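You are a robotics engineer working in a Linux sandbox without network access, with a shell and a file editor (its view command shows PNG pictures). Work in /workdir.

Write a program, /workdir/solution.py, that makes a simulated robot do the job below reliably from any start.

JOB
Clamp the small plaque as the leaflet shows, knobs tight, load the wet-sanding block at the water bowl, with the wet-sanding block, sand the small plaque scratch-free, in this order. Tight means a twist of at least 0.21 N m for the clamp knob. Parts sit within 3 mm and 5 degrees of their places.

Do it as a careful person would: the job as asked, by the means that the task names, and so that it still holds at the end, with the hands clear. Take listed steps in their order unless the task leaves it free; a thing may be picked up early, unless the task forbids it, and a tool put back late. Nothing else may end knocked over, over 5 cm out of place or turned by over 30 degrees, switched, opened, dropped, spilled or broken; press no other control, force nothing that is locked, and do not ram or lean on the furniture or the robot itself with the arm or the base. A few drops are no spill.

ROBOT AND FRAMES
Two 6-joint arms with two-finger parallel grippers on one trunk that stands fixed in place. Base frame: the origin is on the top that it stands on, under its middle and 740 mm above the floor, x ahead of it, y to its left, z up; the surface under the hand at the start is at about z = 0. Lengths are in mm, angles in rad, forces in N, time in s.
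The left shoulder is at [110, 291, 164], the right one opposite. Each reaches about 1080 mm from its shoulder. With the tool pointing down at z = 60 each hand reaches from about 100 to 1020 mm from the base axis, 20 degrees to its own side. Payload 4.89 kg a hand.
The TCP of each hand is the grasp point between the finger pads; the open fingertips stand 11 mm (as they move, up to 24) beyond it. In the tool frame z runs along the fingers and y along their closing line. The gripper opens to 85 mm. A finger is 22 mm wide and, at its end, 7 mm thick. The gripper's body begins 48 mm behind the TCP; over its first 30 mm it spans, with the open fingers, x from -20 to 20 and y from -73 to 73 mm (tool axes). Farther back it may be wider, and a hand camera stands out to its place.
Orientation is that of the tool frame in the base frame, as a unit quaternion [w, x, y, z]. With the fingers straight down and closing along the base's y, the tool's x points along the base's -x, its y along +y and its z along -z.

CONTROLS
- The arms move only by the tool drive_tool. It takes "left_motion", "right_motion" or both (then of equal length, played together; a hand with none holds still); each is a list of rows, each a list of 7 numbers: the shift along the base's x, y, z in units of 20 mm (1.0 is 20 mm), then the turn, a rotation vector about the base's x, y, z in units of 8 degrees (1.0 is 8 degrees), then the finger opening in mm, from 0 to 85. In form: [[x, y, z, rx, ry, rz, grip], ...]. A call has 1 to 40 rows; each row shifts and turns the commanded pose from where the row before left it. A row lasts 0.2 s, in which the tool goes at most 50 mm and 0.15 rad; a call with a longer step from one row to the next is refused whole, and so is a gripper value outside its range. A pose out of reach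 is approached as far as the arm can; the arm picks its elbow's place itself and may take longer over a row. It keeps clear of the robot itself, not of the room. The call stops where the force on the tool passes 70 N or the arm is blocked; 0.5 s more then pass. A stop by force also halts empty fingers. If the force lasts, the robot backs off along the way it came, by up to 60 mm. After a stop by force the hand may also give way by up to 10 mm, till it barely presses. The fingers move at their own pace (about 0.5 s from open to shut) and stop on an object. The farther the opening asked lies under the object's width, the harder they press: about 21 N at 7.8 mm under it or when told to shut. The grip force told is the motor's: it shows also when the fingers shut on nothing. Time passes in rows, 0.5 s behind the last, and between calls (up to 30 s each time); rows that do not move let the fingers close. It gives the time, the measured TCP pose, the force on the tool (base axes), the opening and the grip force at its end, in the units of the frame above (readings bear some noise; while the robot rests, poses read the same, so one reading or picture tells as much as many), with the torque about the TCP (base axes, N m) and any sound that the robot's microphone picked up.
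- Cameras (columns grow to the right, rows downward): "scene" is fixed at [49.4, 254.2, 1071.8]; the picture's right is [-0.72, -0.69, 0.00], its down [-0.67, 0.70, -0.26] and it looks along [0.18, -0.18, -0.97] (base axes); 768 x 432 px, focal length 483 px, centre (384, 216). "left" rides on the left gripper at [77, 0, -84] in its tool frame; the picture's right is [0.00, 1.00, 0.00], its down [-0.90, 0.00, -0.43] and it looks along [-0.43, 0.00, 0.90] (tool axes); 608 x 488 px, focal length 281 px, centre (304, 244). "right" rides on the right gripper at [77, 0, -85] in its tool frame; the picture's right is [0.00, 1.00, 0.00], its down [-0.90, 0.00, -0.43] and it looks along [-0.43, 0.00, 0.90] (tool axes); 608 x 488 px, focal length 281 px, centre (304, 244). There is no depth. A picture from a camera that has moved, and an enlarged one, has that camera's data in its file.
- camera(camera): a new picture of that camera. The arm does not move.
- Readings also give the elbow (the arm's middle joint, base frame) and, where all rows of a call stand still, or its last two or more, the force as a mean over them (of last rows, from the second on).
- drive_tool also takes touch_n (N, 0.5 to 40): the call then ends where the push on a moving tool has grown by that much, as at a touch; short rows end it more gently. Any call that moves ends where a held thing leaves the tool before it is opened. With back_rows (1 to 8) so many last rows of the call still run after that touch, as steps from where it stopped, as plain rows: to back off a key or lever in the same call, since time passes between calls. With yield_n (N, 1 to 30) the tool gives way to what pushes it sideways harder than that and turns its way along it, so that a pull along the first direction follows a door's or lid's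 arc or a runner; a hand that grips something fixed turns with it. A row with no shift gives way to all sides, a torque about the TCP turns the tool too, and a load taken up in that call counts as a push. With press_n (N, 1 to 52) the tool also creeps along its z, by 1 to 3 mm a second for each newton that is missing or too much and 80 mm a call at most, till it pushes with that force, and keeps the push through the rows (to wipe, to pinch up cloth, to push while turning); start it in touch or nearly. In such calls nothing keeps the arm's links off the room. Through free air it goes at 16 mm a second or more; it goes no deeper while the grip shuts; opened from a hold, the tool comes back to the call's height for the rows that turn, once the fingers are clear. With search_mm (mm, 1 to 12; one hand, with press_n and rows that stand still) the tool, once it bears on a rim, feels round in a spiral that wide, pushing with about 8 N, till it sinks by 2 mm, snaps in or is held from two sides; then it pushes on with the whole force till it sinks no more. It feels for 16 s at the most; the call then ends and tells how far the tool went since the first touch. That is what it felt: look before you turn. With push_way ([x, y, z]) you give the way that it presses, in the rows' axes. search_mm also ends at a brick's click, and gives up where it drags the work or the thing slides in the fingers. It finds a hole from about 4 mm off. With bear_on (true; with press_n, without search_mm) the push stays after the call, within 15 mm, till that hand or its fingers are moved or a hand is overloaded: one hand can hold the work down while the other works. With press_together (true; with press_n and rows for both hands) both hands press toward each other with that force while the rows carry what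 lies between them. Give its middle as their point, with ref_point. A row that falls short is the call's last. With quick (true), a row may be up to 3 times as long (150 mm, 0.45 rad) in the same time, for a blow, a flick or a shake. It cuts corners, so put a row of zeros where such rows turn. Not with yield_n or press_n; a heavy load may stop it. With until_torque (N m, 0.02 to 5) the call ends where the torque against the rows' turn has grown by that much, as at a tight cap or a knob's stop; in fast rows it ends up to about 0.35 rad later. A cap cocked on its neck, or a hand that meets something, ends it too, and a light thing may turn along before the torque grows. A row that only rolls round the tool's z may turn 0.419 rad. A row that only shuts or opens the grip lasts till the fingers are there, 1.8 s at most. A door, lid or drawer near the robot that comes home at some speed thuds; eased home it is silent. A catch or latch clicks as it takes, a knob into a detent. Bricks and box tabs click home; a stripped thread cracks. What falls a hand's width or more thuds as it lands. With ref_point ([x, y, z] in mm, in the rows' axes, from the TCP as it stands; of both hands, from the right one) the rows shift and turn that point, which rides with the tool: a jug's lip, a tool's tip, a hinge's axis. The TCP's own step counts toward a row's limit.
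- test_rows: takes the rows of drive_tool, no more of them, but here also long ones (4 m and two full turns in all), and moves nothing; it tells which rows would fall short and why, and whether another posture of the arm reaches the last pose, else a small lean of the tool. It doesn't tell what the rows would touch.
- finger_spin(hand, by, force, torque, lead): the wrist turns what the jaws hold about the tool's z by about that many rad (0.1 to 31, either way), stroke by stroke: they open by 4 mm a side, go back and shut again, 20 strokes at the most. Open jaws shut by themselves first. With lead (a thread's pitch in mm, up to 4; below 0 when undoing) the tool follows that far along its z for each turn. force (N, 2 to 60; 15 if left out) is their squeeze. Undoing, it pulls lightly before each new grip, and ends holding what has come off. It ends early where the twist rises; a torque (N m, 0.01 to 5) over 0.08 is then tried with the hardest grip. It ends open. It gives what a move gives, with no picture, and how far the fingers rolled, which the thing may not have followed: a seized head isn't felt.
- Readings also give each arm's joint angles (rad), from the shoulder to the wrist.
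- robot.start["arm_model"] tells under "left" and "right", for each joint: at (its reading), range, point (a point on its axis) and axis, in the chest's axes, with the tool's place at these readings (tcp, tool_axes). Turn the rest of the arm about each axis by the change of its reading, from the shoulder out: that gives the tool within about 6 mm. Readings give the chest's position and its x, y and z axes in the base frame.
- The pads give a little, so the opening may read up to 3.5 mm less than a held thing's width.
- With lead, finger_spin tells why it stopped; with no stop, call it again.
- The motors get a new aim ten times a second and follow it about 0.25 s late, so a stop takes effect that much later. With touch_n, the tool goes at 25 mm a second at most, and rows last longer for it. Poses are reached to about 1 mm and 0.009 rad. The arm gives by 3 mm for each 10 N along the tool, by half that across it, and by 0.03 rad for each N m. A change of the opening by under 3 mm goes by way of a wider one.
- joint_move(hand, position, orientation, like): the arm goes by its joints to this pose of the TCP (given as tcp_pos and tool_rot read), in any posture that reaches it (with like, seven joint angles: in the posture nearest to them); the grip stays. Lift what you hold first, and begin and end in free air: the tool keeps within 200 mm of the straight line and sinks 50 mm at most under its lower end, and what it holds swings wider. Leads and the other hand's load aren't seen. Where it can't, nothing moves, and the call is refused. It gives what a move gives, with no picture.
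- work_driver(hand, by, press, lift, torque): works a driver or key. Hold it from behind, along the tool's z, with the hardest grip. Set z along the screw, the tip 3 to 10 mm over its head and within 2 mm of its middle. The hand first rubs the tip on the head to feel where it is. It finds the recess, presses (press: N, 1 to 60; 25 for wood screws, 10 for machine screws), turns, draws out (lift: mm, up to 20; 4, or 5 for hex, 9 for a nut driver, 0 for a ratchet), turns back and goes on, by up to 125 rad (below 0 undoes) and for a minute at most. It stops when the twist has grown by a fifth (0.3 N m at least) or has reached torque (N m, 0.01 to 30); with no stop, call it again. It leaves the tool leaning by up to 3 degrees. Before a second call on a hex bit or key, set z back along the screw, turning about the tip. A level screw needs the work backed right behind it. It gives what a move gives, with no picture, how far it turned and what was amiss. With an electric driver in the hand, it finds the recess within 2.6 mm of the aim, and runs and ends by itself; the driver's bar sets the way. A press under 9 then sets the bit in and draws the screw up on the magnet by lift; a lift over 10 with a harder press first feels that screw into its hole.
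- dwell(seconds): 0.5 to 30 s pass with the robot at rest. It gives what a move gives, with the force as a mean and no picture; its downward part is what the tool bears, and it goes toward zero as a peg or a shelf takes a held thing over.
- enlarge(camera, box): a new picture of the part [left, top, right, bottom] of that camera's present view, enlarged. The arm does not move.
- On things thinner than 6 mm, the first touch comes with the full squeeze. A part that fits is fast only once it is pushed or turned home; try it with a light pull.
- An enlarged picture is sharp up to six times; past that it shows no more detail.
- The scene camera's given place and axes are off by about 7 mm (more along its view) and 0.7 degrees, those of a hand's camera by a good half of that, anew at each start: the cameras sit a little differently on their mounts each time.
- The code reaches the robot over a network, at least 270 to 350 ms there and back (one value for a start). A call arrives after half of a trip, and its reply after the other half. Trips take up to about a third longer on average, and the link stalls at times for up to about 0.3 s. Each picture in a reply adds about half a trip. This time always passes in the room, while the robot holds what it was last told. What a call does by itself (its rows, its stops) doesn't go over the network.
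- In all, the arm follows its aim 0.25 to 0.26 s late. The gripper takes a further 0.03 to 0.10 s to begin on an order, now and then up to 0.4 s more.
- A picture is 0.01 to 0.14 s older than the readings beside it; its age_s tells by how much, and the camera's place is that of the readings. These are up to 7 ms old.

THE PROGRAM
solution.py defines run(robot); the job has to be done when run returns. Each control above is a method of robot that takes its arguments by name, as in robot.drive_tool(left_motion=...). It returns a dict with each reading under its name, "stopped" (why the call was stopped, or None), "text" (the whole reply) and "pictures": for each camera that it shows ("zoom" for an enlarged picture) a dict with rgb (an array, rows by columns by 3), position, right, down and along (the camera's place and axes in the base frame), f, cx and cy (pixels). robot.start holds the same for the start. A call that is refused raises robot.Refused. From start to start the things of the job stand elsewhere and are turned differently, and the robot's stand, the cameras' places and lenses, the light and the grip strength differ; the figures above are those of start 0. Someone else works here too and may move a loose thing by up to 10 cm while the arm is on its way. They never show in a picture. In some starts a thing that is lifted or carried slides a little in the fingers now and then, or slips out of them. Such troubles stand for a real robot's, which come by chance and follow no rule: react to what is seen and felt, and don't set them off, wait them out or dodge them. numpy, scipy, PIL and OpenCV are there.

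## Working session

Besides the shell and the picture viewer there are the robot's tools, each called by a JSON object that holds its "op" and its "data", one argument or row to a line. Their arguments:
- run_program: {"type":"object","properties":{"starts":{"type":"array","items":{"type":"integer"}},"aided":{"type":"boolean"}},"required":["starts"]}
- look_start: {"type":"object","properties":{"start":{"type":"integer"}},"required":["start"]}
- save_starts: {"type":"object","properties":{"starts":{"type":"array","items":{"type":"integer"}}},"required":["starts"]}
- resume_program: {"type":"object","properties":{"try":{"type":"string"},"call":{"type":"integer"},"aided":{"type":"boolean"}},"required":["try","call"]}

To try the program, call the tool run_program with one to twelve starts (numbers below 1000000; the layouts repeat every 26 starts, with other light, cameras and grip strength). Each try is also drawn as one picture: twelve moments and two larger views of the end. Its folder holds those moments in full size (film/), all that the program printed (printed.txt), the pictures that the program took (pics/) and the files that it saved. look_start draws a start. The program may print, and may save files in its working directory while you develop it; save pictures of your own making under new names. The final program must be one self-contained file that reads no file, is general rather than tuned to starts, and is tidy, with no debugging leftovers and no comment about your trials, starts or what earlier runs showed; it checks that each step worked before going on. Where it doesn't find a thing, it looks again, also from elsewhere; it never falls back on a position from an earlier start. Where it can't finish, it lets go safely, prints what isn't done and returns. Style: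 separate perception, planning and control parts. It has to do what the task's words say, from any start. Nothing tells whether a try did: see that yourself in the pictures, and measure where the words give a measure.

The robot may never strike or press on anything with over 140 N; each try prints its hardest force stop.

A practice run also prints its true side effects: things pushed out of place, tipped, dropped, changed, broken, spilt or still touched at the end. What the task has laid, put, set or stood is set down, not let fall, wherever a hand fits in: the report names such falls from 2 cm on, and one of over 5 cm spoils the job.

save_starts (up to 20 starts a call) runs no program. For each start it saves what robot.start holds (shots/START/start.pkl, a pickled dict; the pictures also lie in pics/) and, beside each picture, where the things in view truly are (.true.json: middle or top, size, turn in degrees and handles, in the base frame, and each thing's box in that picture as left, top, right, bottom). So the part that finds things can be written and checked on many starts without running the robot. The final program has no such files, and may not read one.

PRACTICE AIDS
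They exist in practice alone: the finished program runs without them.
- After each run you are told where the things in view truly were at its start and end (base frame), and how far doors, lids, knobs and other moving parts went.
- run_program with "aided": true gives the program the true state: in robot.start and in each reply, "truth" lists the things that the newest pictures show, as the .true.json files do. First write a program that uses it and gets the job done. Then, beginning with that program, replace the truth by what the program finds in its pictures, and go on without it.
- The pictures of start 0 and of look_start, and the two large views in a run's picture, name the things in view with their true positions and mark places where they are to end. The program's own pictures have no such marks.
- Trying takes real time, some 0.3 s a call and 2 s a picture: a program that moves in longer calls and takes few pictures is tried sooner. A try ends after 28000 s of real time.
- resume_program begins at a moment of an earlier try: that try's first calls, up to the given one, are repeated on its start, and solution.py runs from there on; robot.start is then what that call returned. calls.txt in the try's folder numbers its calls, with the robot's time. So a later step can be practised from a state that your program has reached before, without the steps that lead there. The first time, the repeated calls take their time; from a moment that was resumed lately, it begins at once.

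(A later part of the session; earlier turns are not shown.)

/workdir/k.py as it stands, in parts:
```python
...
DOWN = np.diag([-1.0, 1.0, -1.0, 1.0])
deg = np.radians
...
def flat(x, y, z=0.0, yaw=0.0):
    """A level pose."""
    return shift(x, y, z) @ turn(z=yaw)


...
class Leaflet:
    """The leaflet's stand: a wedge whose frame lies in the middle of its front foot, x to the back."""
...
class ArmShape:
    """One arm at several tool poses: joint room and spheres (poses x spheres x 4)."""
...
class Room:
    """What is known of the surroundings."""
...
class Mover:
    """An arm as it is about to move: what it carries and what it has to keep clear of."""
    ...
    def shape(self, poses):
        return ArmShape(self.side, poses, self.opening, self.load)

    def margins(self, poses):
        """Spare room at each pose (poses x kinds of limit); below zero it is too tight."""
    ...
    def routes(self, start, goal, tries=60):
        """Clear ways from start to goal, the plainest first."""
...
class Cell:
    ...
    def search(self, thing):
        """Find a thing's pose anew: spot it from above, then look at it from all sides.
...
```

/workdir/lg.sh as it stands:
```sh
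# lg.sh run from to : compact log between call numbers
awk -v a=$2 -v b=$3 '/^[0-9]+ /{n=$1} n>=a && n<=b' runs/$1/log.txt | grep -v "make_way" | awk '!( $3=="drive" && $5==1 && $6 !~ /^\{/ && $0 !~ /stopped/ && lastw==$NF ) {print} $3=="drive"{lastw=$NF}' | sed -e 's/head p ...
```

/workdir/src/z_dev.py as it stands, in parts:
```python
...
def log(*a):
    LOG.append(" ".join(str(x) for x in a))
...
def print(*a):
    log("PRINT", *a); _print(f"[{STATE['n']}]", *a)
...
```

```bash
cd /workdir; cat src/c_arm.py; sh lg.sh 026_start300022 270 345 200; ls runs/026_start300022 runs/026_start300022/film
```

```text
# ----------------------------------------------------------------------------
# Planning
# ----------------------------------------------------------------------------

HAND = {"right": 1.0, "left": -1.0}
ARM_FOOT = {"right": np.array([60.0, -420.0, 0.0]), "left": np.array([60.0, 420.0, 0.0])}
SHOULDER_HEIGHT, UPPER_ARM, FOREARM = 164.0, 425.0, 392.0
WRIST_OFFSET, WRIST_LINK, TOOL_LENGTH = 134.0, 100.0, 242.0

# Spheres (x, y, z, radius) that cover the scene camera's pole between the arms.
POLE = np.array([[0, 0, 0, 50], [0, 0, 45, 28]] + [[-0.27 * z, 0, 65 + z, 19] for z in range(0, 800, 25)], float)


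def fingertip_reach(opening):
    """How far the fingertips stand beyond the TCP."""
    return float(np.interp(opening, [0, 32, 52, 70, 85], [23.9, 23.3, 20.7, 16.3, 11.0]))


def gripper_spheres(opening):
    """Rows of x, y, z, radius in the tool frame that cover the wrist's end, gripper and camera."""
    tip, half = fingertip_reach(opening), opening / 2
    rows = [[0, 0, -z, 40] for z in (262, 222, 182, 142, 110)] + [[0, 0, -80, 30], [45, 0, -115, 20]]
    rows += [[80, y, -97, 19] for y in (-30, 0, 30)]
    for s in (-1, 1):
        rows += [[0, s * (35 + 0.2 * opening), -63, 22], [0, s * (half + 10), tip - 45, 16],
                 [0, s * (half + 4), tip - 25, 12]]
        rows += [[x, s * (half + 3), tip - 6, 6] for x in (-6, 6)]
    return np.array(rows, float)


class ArmShape:
    """One arm at several tool poses: joint room and spheres (poses x spheres x 4)."""

    def __init__(self, side, poses, opening=85.0, load=None):
        poses = np.asarray(poses).reshape(-1, 4, 4)
        s, foot = HAND[side], ARM_FOOT[side]
        along = poses[:, :3, 2]
        wrist = poses[:, :3, 3] - TOOL_LENGTH * along - foot
        radius = np.hypot(wrist[:, 0], wrist[:, 1])
        self.azimuth = (np.arctan2(wrist[:, 1], wrist[:, 0])
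                        - np.arcsin(s * WRIST_OFFSET / np.maximum(radius, WRIST_OFFSET)))
        out = np.stack([np.cos(self.azimuth), np.sin(self.azimuth), 0 * radius], -1)
        across = np.cross(UP, out)
        link = unit(np.cross(along, across))
        knee = wrist - WRIST_LINK * link
        ahead, above = (knee * out).sum(-1), knee[:, 2] - SHOULDER_HEIGHT
        span = np.hypot(ahead, above)
        bend = np.arccos(np.clip((span ** 2 - UPPER_ARM ** 2 - FOREARM ** 2) / (2 * UPPER_ARM * FOREARM), -1, 1))
        lift = np.arctan2(ahead, above) - np.arctan2(FOREARM * np.sin(bend), UPPER_ARM + FOREARM * np.cos(bend))
        self.roll = np.arctan2((poses[:, :3, 0] * np.cross(along, link)).sum(-1),
                               -(poses[:, :3, 0] * link).sum(-1))
        self.joint_room = np.min([radius - WRIST_OFFSET - 8, UPPER_ARM + FOREARM - 8 - span, span - 155,
                                  200 * (lift + 1.6), 200 * (deg(171) - np.abs(self.roll))], axis=0)

        inward = s * across
        shoulder = foot + SHOULDER_HEIGHT * UP + 0 * out
        elbow = shoulder + UPPER_ARM * (np.sin(lift)[:, None] * out + np.cos(lift)[:, None] * UP)
        knee = knee + foot

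        def chain(start, end, count, size):
            centres = start[:, None] + (end - start)[:, None] * np.linspace(0, 1, count)[:, None]
            return np.concatenate([centres, np.full((len(poses), count, 1), float(size))], -1)

        def carried(rows):
            centres = np.einsum("nij,kj->nki", poses[:, :3, :3], rows[:, :3]) + poses[:, None, :3, 3]
            return np.concatenate([centres, np.broadcast_to(rows[:, 3:], (len(poses), len(rows), 1))], -1)

        self.trunk = np.concatenate([
            chain(shoulder - 164 * UP, shoulder - 160 * UP, 1, 76),
            chain(shoulder - 110 * UP, shoulder + 20 * UP, 4, 60),
            chain(shoulder + 50 * inward, shoulder + 158 * inward, 4, 60),
            chain(shoulder + 138 * inward, elbow + 138 * inward, 10, 50)], 1)
        self.forearm = np.concatenate([
            chain(elbow + 27 * inward, elbow + 147 * inward, 4, 57),
            chain(elbow + 7 * inward, knee - 127 * inward, 10, 40),
            chain(knee - 150 * inward, knee - 50 * inward, 4, 42)], 1)
        hand = gripper_spheres(opening)
        self.hand = np.concatenate([chain(knee - 10 * link, knee + 60 * link, 3, 40), carried(hand)], 1)
        self.load = carried(np.zeros((0, 4)) if load is None else load)
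        self.all = np.concatenate([self.trunk, self.forearm, self.hand, self.load], 1)


def sphere_gap(a, b):
    """The least gap between two sets of spheres; leading axes broadcast."""
    apart = np.linalg.norm(a[..., :, None, :3] - b[..., None, :, :3], axis=-1)
    return (apart - a[..., :, None, 3] - b[..., None, :, 3]).min((-1, -2))


def gripper_bodies(opening):
    """Convex bodies (their corners, in the tool frame) that a hand's own camera sees of its gripper."""
    tip, half = fingertip_reach(opening), opening / 2
    knuckle = 40 + 0.42 * opening

    def slab(*levels):
        return np.array([(x, y, z) for z, depth, span in levels for x in (-depth, depth) for y in span])

    bodies = [slab((-52, 21, (-knuckle, knuckle)), (-75, 40, (-knuckle, knuckle)))]
    finger = slab((tip + 1, 12, (half - 1, half + 8)), (tip - 38, 13, (half - 1, half + 14)))
    links = slab((tip - 33, 15, (half - 2, half + 23)), (-50, 21, (8, knuckle)))
    return bodies + [body * [1, s, 1] for body in (finger, links) for s in (-1, 1)]
270 t763 r 2  (233.5,214.8,107.4|109.4|-16.6,0.1) f [-0.4, -0.2, 0.7] w 85.4 
PRINT Setback (lay the plaque between the jaws): the plaque slipped out of the fingers.
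271 t764 r 1  (233.4,214.9,107.4|109.4|-16.6,0.2) f [0.6, -0.2, -0.9] w 70.3 
>> search 
274 t770 r 17  (239.3,215.5,260.4|-0.3|-0.2,0.1) f [0.0, -0.1, -0.5] w 70.3 
275 t771 r 1  (239.2,215.5,260.5|-0.2|-0.3,0.1) f [-0.6, -0.2, 0.3] w 85.0 
276 camera right
278 t774 r 6  (135.8,197.4,119.8|-0.2|-0.1,-0.3) f [0.2, -0.1, 0.4] w 85.0 
279 camera right
281 t779 r 17  (231.4,139.0,120.4|120.3|0.1,0.2) f [-0.4, 0.0, -0.2] w 85.0 
282 camera right
284 t783 r 9  (263.9,196.5,119.9|-180.0|-0.0,-0.3) f [0.0, -0.4, 0.1] w 85.0 
285 camera right
287 t788 r 17  (168.1,137.9,119.8|59.7|0.1,0.1) f [-0.1, -0.3, -0.7] w 85.0 
288 camera right
  fit locate plaque [200.  195.5   9. ] [0.0] -> (198.8,196.2,0.0|94.0|0.0,0.0) up [0. 0. 1.] seen 1.00 sup 0.95 true [199.0, 196.0, 9.0] -86.0 0
>> drag right plaque cost -1.0 grasp (0.0,0.0,41.9|116.0|0.0,0.0)
290 t799 l 5  (177.9,113.7,560.6|-44.9|0.2,-0.2) f [-0.3, -0.6, 0.2] w 85.2 
291 t801 r 1  (168.1,138.0,119.6|59.9|0.1,0.1) f [-0.2, 0.0, 0.5] w 0.1 
293 t803 r 5  (198.6,196.9,132.8|30.1|-0.2,0.3) f [-0.4, 0.4, 0.9] w 0.1 
294 t805 r 6  (198.4,195.1,61.7|29.8|-0.1,-0.1) f [0.0, -0.3, 0.8] w 0.1 
295 t808 r 20 {'touch_n': 2} (197.9,195.7,41.7|29.8|-0.1,-0.1) f [0.0, -0.6, 0.2] w 0.1 STOP10 touch
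296 t813 r 21 {'press_n': 4} (158.3,265.3,41.7|30.1|0.0,0.0) f [0.4, -1.8, 3.4] w 0.1 
297 t815 r 7  (157.4,264.5,117.3|30.0|0.2,-0.1) f [-0.4, 0.0, 0.1] w 0.1 
>> search 
299 t817 l 5  (107.7,184.5,680.9|-44.8|0.2,-0.3) f [-0.4, 0.8, 0.6] w 85.2 
301 t820 r 5  (159.5,266.5,259.5|-0.2|0.2,0.2) f [0.9, -0.1, 0.0] w 0.1 
302 t822 r 1  (159.5,266.5,260.0|-0.1|0.2,0.2) f [0.1, -0.2, 0.5] w 85.1 
303 camera right
305 t827 r 17  (197.3,205.9,120.1|120.3|-0.0,-0.4) f [0.2, 0.7, 0.1] w 85.1 
306 camera right
308 t831 r 9  (226.5,264.3,119.9|-180.0|0.2,-0.0) f [-0.3, 0.2, 0.3] w 85.1 
309 camera right
311 t836 r 17  (130.6,206.0,119.6|59.7|-0.1,0.3) f [-0.4, 1.0, -0.3] w 85.1 
312 camera right
314 t840 r 12  (249.4,-42.1,340.9|45.0|-0.0,-0.4) f [-0.1, -0.9, 0.3] w 85.1 
316 t844 l 23  (150.5,193.5,413.4|32.9|0.7,0.6) f [0.6, 0.0, -0.4] w 85.2 the left forearm leant on something, up to 34 N | STOP13 the arm was blocked (forearm on something outside)
317 test left left hand would fall short: row 17, 18, 19, 20, 21 (row 17: the arm would meet the robot's body; short by 11.0 mm and 0.087 rad; no clear posture reaches the last pose from here; it does
318 test left left hand would fall short: row 18, 19, 20, 21 (row 18: the arm would meet the robot's body; short by 10.0 mm and 0.087 rad; no clear posture reaches the last pose from here; it does wit
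319 test left left hand would fall short: row 32 (row 32: the arm would meet the robot's body; short by 17.0 mm and 0.0 rad; no clear posture reaches the last pose from here; it does with the tool tur
320 test left left hand would fall short: row 32 (row 32: the arm would meet the robot's body; short by 18.0 mm and 0.0 rad; no clear posture reaches the last pose from here; it does with the tool tur
321 test left left hand would fall short: row 31, 32 (row 31: the arm would meet the robot's body; short by 11.0 mm and 0.0 rad; no clear posture reaches the last pose from here; it does with the tool
322 test left left hand would fall short: row 17, 18, 19, 20, 21 (row 17: the arm would meet the robot's body; short by 11.0 mm and 0.087 rad; no clear posture reaches the last pose from here; it does
323 test left left hand would fall short: row 18, 19, 20, 21 (row 18: the arm would meet the robot's body; short by 10.0 mm and 0.087 rad; no clear posture reaches the last pose from here; it does wit
324 test left left hand would fall short: row 32 (row 32: the arm would meet the robot's body; short by 17.0 mm and 0.0 rad; no clear posture reaches the last pose from here; it does with the tool tur
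325 test left left hand would fall short: row 32 (row 32: the arm would meet the robot's body; short by 18.0 mm and 0.0 rad; no clear posture reaches the last pose from here; it does with the tool tur
326 test left left hand would fall short: row 31, 32 (row 31: the arm would meet the robot's body; short by 11.0 mm and 0.0 rad; no clear posture reaches the last pose from here; it does with the tool
328 t856 l 29  (228.3,234.3,121.2|179.8|-0.1,-0.0) f [0.4, -0.2, 0.4] w 85.2 
329 camera left
  fit locate plaque [163.2 263.3   9. ] [0.0] -> (161.5,262.0,0.0|94.1|0.0,0.0) up [0. 0. 1.] seen 0.95 sup 0.88 true [162.0, 262.0, 9.0] -86.0 0
>> take right plaque cost 0.0 grasp (0.0,0.0,24.8|-180.0|0.0,0.0)
331 t864 l 19  (178.6,112.6,559.0|-44.7|0.2,-0.4) f [0.5, -0.5, -0.4] w 85.2 
332 t865 r 1  (249.2,-42.1,340.8|45.0|-0.2,-0.3) f [0.2, 0.2, -0.5] w 70.5 
334 t869 r 13  (161.9,262.4,112.8|94.2|-0.1,0.2) f [-0.7, -0.4, 0.2] w 70.5 
335 camera right
  fit confirm plaque (161.5,262.0,0.0|-85.9|0.0,0.0) -> (162.4,262.7,0.0|-86.3|0.0,0.0) seen 1.00 sup 1.00 true [162.0, 262.0, 9.0] -86.0 0
337 t872 r 4  (162.4,263.3,71.7|93.8|0.1,-0.5) f [-0.1, 0.2, -0.1] w 70.5 
339 t877 r 18 {'touch_n': 6} (162.9,261.8,25.2|93.4|0.0,0.2) f [0.2, 0.4, 0.1] w 70.5 
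340 camera right
  fit confirm plaque (162.4,262.7,0.0|-86.3|0.0,0.0) -> (161.8,262.3,0.0|-86.0|0.0,0.0) seen 0.94 sup 0.93 true [162.0, 262.0, 9.0] -86.0 0
342 t881 r 1  (161.8,261.9,24.7|93.9|0.0,0.2) f [-0.9, -0.9, 1.9] w 52.3 
343 t883 r 7  (161.3,262.2,97.7|93.9|0.0,0.2) f [-0.1, 0.5, -1.6] w 52.3 
>> bring right 
345 t885 r 6  (294.7,156.1,94.6|90.3|0.1,-0.2) f [0.3, -0.6, -0.4] w 52.3 
runs/026_start300022:
calls.txt
film
film.png
log.txt
pics
printed.txt
solution.py
views.pkl

runs/026_start300022/film:
00_0s.png
01_25s.png
02_68s.png
03_98s.png
04_129s.png
05_173s.png
06_217s.png
07_278s.png
08_457s.png
09_666s.png
10_822s.png
11_1012s.png
```

```bash
cd /workdir; grep -n "leant" runs/026_start300022/log.txt | cut -c1-1500; echo; grep -n "wall\|leaflet" runs/026_start300022/log.txt runs/026_start300022/printed.txt | head; cat src/z_dev.py; cat lg.sh
```

```text
319:316 t844 drive l 23  (150.5,193.5,413.4|32.9|0.7,0.6) f [0.6, 0.0, -0.4] w 85.2 the left forearm leant on something, up to 34 N | stopped in row 13 (left hand): the arm was blocked (forearm on something outside)

runs/026_start300022/log.txt:20:  things [('jig', '(294.0,159.5,0.0|90.1|0.0,0.0)'), ('jig jaw', '(437.4,189.6,-0.0|-166.1|0.0,0.0)'), ('jig jaw', '(386.1,-50.2,0.0|-0.0|0.0,0.0)'), ('clamp knob', '(416.0,29.4,0.0|-6.4|0.0,0.0)'), ('clamp knob', '(435.9,-142.0,0.0|2.2|0.0,0.0)'), ('plaque', '(213.8,334.6,0.0|33.9|0.0,0.0)'), ('sanding block', '(441.8,315.0,0.0|105.8|0.0,0.0)'), ('water bowl', '(237.5,496.4,0.0|5.9|0.0,0.0)')] wall 615.0999999999999 leaflet (522.5,144.5,0.0|2.0|0.0,0.0) 14.97169335234588


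# ---- development only
import pickle, time, traceback, sys
np.set_printoptions(precision=1, suppress=True, linewidth=220)
LOG = []; SAVED = []; STATE = {"n": 0, "truth": {}}
def log(*a):
    LOG.append(" ".join(str(x) for x in a))
def ps(p):
    y, t = yaw_and_tilt(p) if p[2, 2] < 0 else (yaw_of(p), Rotation.from_matrix((turn(z=-yaw_of(p)) @ p)[:3, :3]).as_rotvec())
    return f"({p[0,3]:.1f},{p[1,3]:.1f},{p[2,3]:.1f}|{np.degrees(y):.1f}|{np.degrees(t[0]):.1f},{np.degrees(t[1]):.1f})"
_print = print
def print(*a):
    log("PRINT", *a); _print(f"[{STATE['n']}]", *a)
_call = Link.call
def call(self, control, **k):
    STATE["n"] += 1
    r = _call(self, control, **k)
    side = k.get("hand") or k.get("camera") or ("left" if "left_motion" in k else "right")
    opts = {a: b for a, b in k.items() if "motion" not in a and a != "push_way"}
    rows = len(k.get(side + "_motion", []))
    if control == "camera":
        STATE["pic"] = r["pictures"][side]
        if r.get("truth"): STATE["truth"] = r["truth"]
        log(STATE["n"], "camera", side)
    elif control == "test_rows":
        if "would fall short" in r["text"] or STATE["n"] < 3: log(STATE["n"], "test", side, r["text"][:300].replace("\n", " | "))
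    else:
        extra = " | ".join(l for l in r["text"].split("\n") if not l.startswith(("left_", "right_", "chest", "t:", "stops so far")) and "joints allow" not in l)
        w, x, y, z = r[side + "_tool_rot"]
        p = shift(*r[side + "_tcp_pos"]) @ turn(*Rotation.from_quat([x, y, z, w]).as_rotvec())
        log(STATE["n"], f"t{r['t']:.0f}", control[:5], side[0], rows, opts or "", ps(p), "f", r[side + "_wrist_force"], "w", r[side + "_width"], extra[:230].replace("; the commanded pose now lies on the row's line, as far along as the tool got", "").replace("; the commanded pose is now the measured one", ""))
    return r
Link.call = call
_view_of = Cell.view_of
def view_of(self, arm, picture):
    v = _view_of(self, arm, picture)
    v.n = STATE["n"]
    ok, jpg = cv2.imencode(".png", np.asarray(picture["rgb"])[..., ::-1])
    SAVED.append(dict(n=STATE["n"], side=arm.side, png=jpg, pic={a: b for a, b in picture.items() if a != "rgb"}, camera=v.camera, hidden=np.packbits(v.hidden),
                      tool=arm.pose, mount=arm.mount, width=arm.width, truth=STATE["truth"], held=arm.thing and arm.thing.kind.name, hold=arm.hold, jig=getattr(self, "jig", None),
                      by=sys._getframe(2).f_code.co_name, things=[(t.kind.name, t.pose, t.loose) for t in self.room.things]))
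    return v
Cell.view_of = view_of
def true_of(kind, pose):
    c = [t for t in (STATE["truth"] or []) if t["name"].split()[-1] == kind.name.split()[-1]]
    if not c: return ""
    t = min(c, key=lambda t: np.hypot(*(pose[:2, 3] - t["centre"][:2])))
    return f"true {t['centre']} {t.get('yaw')} {t.get('tilt', '')} mid {apply(pose, [0, 0, kind.size[2] / 2])}"
_fit_pose = fit_pose
def fit_pose(views, kind, pose, *a, **k):
    f = _fit_pose(views, kind, pose, *a, **k)
    by = sys._getframe(1).f_code.co_name
    if by in ("verify", "confirm", "measure_pocket"):
        log("  fit", by, kind.name, ps(pose), "->", ps(f.pose), f"seen {f.seen:.2f} sup {f.support:.2f}", true_of(kind, f.pose))
    return f
_fit_held = fit_held
def fit_held(view, kind, tool, hold):
    f = _fit_held(view, kind, tool, hold)
    log("  fit check_hold", kind.name, ps(tool @ hold), "->", ps(f.pose), f"seen {f.seen:.2f} sup {f.support:.2f}", true_of(kind, f.pose))
    return f
_locate = locate
def locate(views, kind, near, levels):
    f = _locate(views, kind, near, levels)
    log("  fit locate", kind.name, near, levels, "->", ps(f.pose), "up", f.pose[2, :3], f"seen {f.seen:.2f} sup {f.support:.2f}", true_of(kind, f.pose))
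    return f
_haze = haze_share
def haze_share(views, pose):
    h = _haze(views, pose); log("  haze", h); return h
_calibrate = calibrate
def calibrate(views, jig):
    e, f = _calibrate(views, jig)
    log("  calib", len(views), e[:3, 3], 1000 * Rotation.from_matrix(e[:3, :3]).as_rotvec(), ps(f.pose), f"{f.seen:.2f} {f.support:.2f}")
    return e, f
def traced(cls, name):
    old = getattr(cls, name)
    def new(self, *a, **k):
        log(">>", name, *[x.side if isinstance(x, Arm) else x.name if isinstance(x, Kind) else f"{x.thing.kind.name} cost {x.cost:.1f}{' RELAY' * (x.attitude is not None)} grasp {ps(x.grasp)}" if isinstance(x, Plan) else x if isinstance(x, (str, bool)) else "" for x in a])
        r = old(self, *a, **k)
        if name == "measure_pocket": log("  pocket", ps(self.pocket), "jig", ps(self.jig))
        if name in ("explore",): log("  things", [(t.kind.name, ps(t.pose)) for t in self.room.things], "cloth", len(self.room.cloth), self.room.cloth.min(0, initial=999), self.room.cloth.max(0, initial=-999), "wall", self.room.wall, "leaflet", ps(self.room.leaflet.pose), self.room.leaflet.doubt)
        return r
    setattr(cls, name, new)
for c, names in ((Cell, ("explore", "search", "make_way", "measure_pocket")), (Job, ("persist", "take", "drag", "bring", "put_down", "insert", "lay_in"))):
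    for n in names: traced(c, n)
import os
START = int(os.getcwd().split("start")[-1]) if "start" in os.getcwd() else 0
RNG = np.random.default_rng(START); DROPS = {}
if START >= 100000:
    # practice: let things fall on purpose
    WHAT = {1: (KNOB,), 2: (JAW,), 3: (PLAQUE,), 4: (BLOCK,), 5: (KNOB, JAW, PLAQUE, BLOCK)}[START // 100000]
    _drive = Arm.drive
    def drive(self, poses, **options):
        by = sys._getframe(1).f_code.co_name
        if self.thing and self.thing.kind in WHAT and by == "try_travel" and self.thing.upright and DROPS.get(self.thing.kind, 0) < (3 if len(WHAT) == 1 else 1) and RNG.random() < 0.7:
            kind = self.thing.kind; DROPS[kind] = DROPS.get(kind, 0) + 1
            cut = int(RNG.integers(1, len(poses) + 1)) if RNG.random() < 0.7 else len(poses)
            _drive(self, poses[:cut])
            tilt = RNG.choice([-1, 1]) * RNG.uniform(0, {KNOB: 40, BLOCK: 35}.get(kind, 8))
            _drive(self, line(self.pose, self.pose @ turn(y=deg(tilt)), 10))
            log("DROP", kind.name, ps(self.pose)); self.grip = 85.0
            _drive(self, [self.pose] * 2)
        return _drive(self, poses, **options)
    Arm.drive = drive
_run = run
def run(robot):
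    t0 = time.process_time()
    try:
        _run(robot)
    except Exception:
        print(traceback.format_exc()[-900:])
    finally:
        log("calls", STATE["n"], "cpu", round(time.process_time() - t0), "MB", __import__("resource").getrusage(0).ru_maxrss // 1024)
        open("log.txt", "w").write("\n".join(LOG) + "\n")
        pickle.dump(SAVED, open("views.pkl", "wb"))
# lg.sh run from to : compact log between call numbers
awk -v a=$2 -v b=$3 '/^[0-9]+ /{n=$1} n>=a && n<=b' runs/$1/log.txt | grep -v "make_way" | awk '!( $3=="drive" && $5==1 && $6 !~ /^\{/ && $0 !~ /stopped/ && lastw==$NF ) {print} $3=="drive"{lastw=$NF}' | sed -e 's/head pan, tilt: [^|]*|\?//; s/stopped in row \([0-9]*\) ([a-z]* hand): /STOP\1 /; s/the force on the tool changed by as much as was asked/touch/; s/the [a-z]* tool went since the first touch:/went/; s/ drive / /; s/ mid \[.*//' | cut -c1-${4:-170}
```

View /workdir/runs/026_start300022/film/10_822s.png

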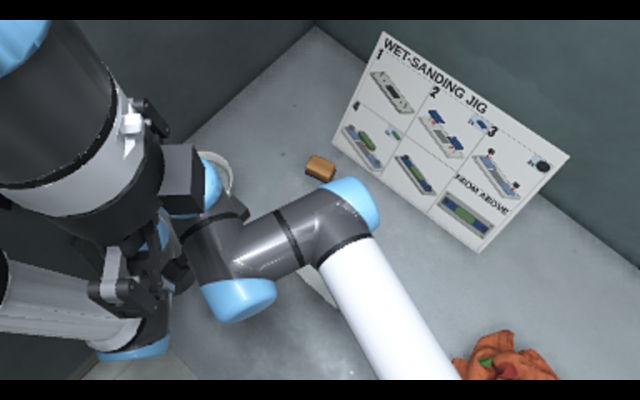

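```bash
cd /workdir; sed -n 312,320p runs/026_start300022/calls.txt | cut -c1-400; cat > t40.py <<'E'
import numpy as np, importlib.util
import k
from k import *
np.set_printoptions(precision=1, suppress=True, linewidth=200)
room = Room(615.1, Leaflet(flat(522.5,144.5,0,deg(2.0)), 15))
def P(x,y,z,yaw): return flat(x,y,z,deg(yaw)) @ DOWN
right = ArmShape("right", P(249.4,-42.1,340.9,45), 85).all[0]
m = Mover("left", room, 85, None, right)
start, goal = P(107.7,184.5,680.9,-44.8), P(228.3,234.3,121.2,179.8)
for i, path in enumerate(itertools.islice(m.routes(start, goal), 8)):
    print("route", i, len(path), m.margins(path).min(0))
p = P(150.5,193.5,413.4,32.9)
print(m.margins([p]))
a = m.shape([p])
print("forearm\n", a.forearm[0]); print("trunk\n", a.trunk[0])
print("wall gap", 615.1 - (a.all[0,:,1]+a.all[0,:,3]).max())
E
python t40.py
```

```text
312 836.2 s camera
313 837.2 s test_rows
314 840.5 s drive_tool
315 840.9 s test_rows
316 844.3 s drive_tool
317 844.6 s test_rows
318 845.0 s test_rows
319 845.4 s test_rows
320 845.7 s test_rows
route 0 19 [ 22.   97.8 190.5 129.4  21.6   inf 135.2]
route 1 19 [ 22.   98.7 190.5 121.8  19.4   inf 135.2]
route 2 38 [ 22.   98.7 190.5 129.3  77.    inf 135.2]
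route 3 38 [ 22.   98.7 190.5 129.3  77.    inf 135.2]
route 4 37 [ 22.   98.7 190.5 112.2  21.6   inf 135.2]
route 5 37 [ 22.   98.7 190.5 103.8  19.4   inf 135.2]
route 6 37 [ 22.   47.4 190.5 136.5  21.6   inf 135.2]
route 7 37 [ 22.   47.4 190.5 128.1  19.4   inf 135.2]
[[101.9 207.3 206.5 111.2   3.2   inf 427.4]]
forearm
 [[-166.3  544.9  502.4   57. ]
 [-189.2  512.1  502.4   57. ]
 [-212.1  479.3  502.4   57. ]
 [-235.   446.5  502.4   57. ]
 [-154.9  561.3  502.4   40. ]
 [-122.   538.4  519.4   40. ]
 [ -89.1  515.5  536.4   40. ]
 [ -56.2  492.5  553.4   40. ]
 [ -23.3  469.6  570.4   40. ]
 [   9.6  446.6  587.4   40. ]
 [  42.5  423.7  604.4   40. ]
 [  75.4  400.8  621.4   40. ]
 [ 108.2  377.8  638.4   40. ]
 [ 141.1  354.9  655.4   40. ]
 [ 154.3  373.7  655.4   42. ]
 [ 135.2  346.4  655.4   42. ]
 [ 116.2  319.1  655.4   42. ]
 [  97.1  291.7  655.4   42. ]]
trunk
 [[  60.   420.     0.    76. ]
 [  60.   420.    54.    60. ]
 [  60.   420.    97.3   60. ]
 [  60.   420.   140.7   60. ]
 [  60.   420.   184.    60. ]
 [  31.4  379.   164.    60. ]
 [  10.8  349.5  164.    60. ]
 [  -9.8  319.9  164.    60. ]
 [ -30.4  290.4  164.    60. ]
 [ -18.9  306.8  164.    50. ]
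 [ -42.4  323.2  201.6   50. ]
 [ -65.8  339.5  239.2   50. ]
 [ -89.2  355.8  276.8   50. ]
 [-112.7  372.2  314.4   50. ]
 [-136.1  388.5  352.    50. ]
 [-159.5  404.9  389.6   50. ]
 [-183.   421.2  427.2   50. ]
 [-206.4  437.6  464.8   50. ]
 [-229.8  453.9  502.4   50. ]]
wall gap 13.15759018324377
```

```bash
cd /workdir; python - <<'E'
import glob,re,collections
d=collections.defaultdict(list)
for f in sorted(glob.glob('runs/*/log.txt')):
    m=re.search(r'(\d+)_start(\d+)',f)
    t=open(f).read()
    w=re.search(r" wall ([\d.]+)",t); j=re.search(r"\('jig', '\(([-\d.]+),([-\d.]+)",t)
    if w and j: d[int(m[2])%26].append((int(m[1]),int(m[2]),round(float(w[1])),round(float(w[1])-float(j[2]))))
for k in sorted(d): print(k,d[k])
E
grep -n "def find_wall" -A32 src/b_percept.py; grep -l "leant" runs/*/log.txt
```

```text
0 [(18, 0, 554, 451), (19, 0, 552, 448), (29, 52, 552, 450)]
1 [(18, 1, 553, 460), (19, 1, 553, 460), (28, 500033, 547, 446), (29, 53, 561, 455)]
2 [(19, 2, 556, 456), (26, 200020, 562, 456), (29, 54, 554, 452)]
3 [(19, 3, 551, 451), (26, 400013, 553, 451), (28, 300017, 556, 459), (29, 55, 552, 457)]
4 [(22, 30, 556, 447)]
5 [(23, 31, 557, 451), (24, 100001, 555, 445)]
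6 [(22, 32, 557, 447), (24, 100002, 557, 455)]
7 [(19, 7, 756, 452)]
8 [(22, 34, 604, 446), (23, 34, 604, 446), (26, 300022, 615, 456), (29, 34, 604, 446)]
9 [(23, 35, 548, 446), (24, 200001, 556, 450), (26, 200001, 556, 450)]
10 [(22, 36, 653, 448), (26, 500016, 654, 459)]
11 [(19, 11, 856, 452), (27, 300025, 859, 452), (27, 400021, 859, 460)]
12 [(23, 38, 560, 454)]
13 [(22, 39, 759, 457), (26, 100009, 753, 444), (27, 100009, 753, 444), (27, 200005, 756, 451), (28, 100009, 753, 444)]
14 [(23, 40, 552, 445), (24, 300002, 557, 453)]
15 [(19, 15, 556, 448), (22, 41, 552, 446), (27, 100037, 558, 459)]
16 [(22, 42, 558, 447)]
17 [(23, 43, 559, 453), (24, 300005, 553, 453), (24, 400001, 560, 462), (24, 43, 559, 453), (26, 400001, 560, 462)]
18 [(23, 44, 558, 456), (24, 200010, 551, 441), (26, 200010, 551, 440), (27, 200010, 551, 440), (28, 200010, 551, 440), (29, 200010, 551, 439)]
19 [(23, 45, 558, 455), (27, 100015, 562, 453), (29, 45, 558, 455)]
20 [(23, 46, 661, 450), (24, 46, 661, 451), (28, 400004, 662, 455)]
21 [(28, 47, 554, 451)]
22 [(24, 400006, 552, 445), (28, 48, 552, 451)]
23 [(26, 500003, 555, 450), (27, 500003, 555, 450), (28, 49, 553, 451), (28, 500003, 555, 449)]
24 [(19, 24, 858, 453), (23, 50, 854, 451), (27, 100020, 856, 449), (28, 100020, 856, 449), (29, 100020, 856, 449), (29, 50, 854, 451)]
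25 [(26, 300013, 757, 452), (27, 200043, 753, 451), (29, 51, 753, 455)]
397:def find_wall(view):
398-    """The y at which the light table ends at the dark side wall, or None."""
399-    ys = view.camera[1, 3] + np.arange(-30, 400, 2.0)
400-    plan = view.plan("light", np.arange(0, 720, 6.0), ys, 0.0)
401-    steps = [row[np.isfinite(row)] for row in plan[:-12] - plan[12:]]
402-    score = np.convolve([np.percentile(row, 30) if len(row) > 25 else 0.0 for row in steps], np.ones(9) / 9, "same")
403-    return float(ys[score.argmax() + 6]) if score.max() > 0.2 else None
404-
405-
406-def raised_points(one, two):
407-    """Points in space that two views both show, found by matching their features."""
408-    (spots_one, marks_one), (spots_two, marks_two) = one.features, two.features
409-    if min(len(spots_one), len(spots_two)) < 10:
410-        return np.zeros((0, 3))
411-    matches = [a for a, b in cv2.BFMatcher().knnMatch(marks_one, marks_two, k=2) if a.distance < 0.8 * b.distance]
412-    first = one.rays(spots_one[[match.queryIdx for match in matches]])
413-    second = two.rays(spots_two[[match.trainIdx for match in matches]])
414-    base = two.camera[:3, 3] - one.camera[:3, 3]
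415-    cosine = np.minimum((first * second).sum(1), 0.9999)
416-    depth_one = (first @ base - cosine * (second @ base)) / (1 - cosine ** 2)
417-    depth_two = (cosine * (first @ base) - second @ base) / (1 - cosine ** 2)
418-    a, b = one.camera[:3, 3] + first * depth_one[:, None], two.camera[:3, 3] + second * depth_two[:, None]
419-    sound = (np.linalg.norm(a - b, axis=1) < 8) & (np.minimum(depth_one, depth_two) > 0) & (cosine < 0.99)
420-    return ((a + b) / 2)[sound & (a[:, 2] > 20)]
421-
422-
423-def find_leaflet(views):
424-    """The standing leaflet, from the points of its print, or None."""
425-    points = np.concatenate([raised_points(*pair) for pair in itertools.combinations(views, 2)])
426-    points = points[(points[:, 2] < Leaflet.HEIGHT) & (points[:, 0] > 300)]
427-    inliers, pose = points[:0], None
428-    for yaw in deg(np.arange(-30, 31)):
429-        local = apply(turn(z=-yaw), points)
runs/026_start300022/log.txt
runs/028_start400004/log.txt
```

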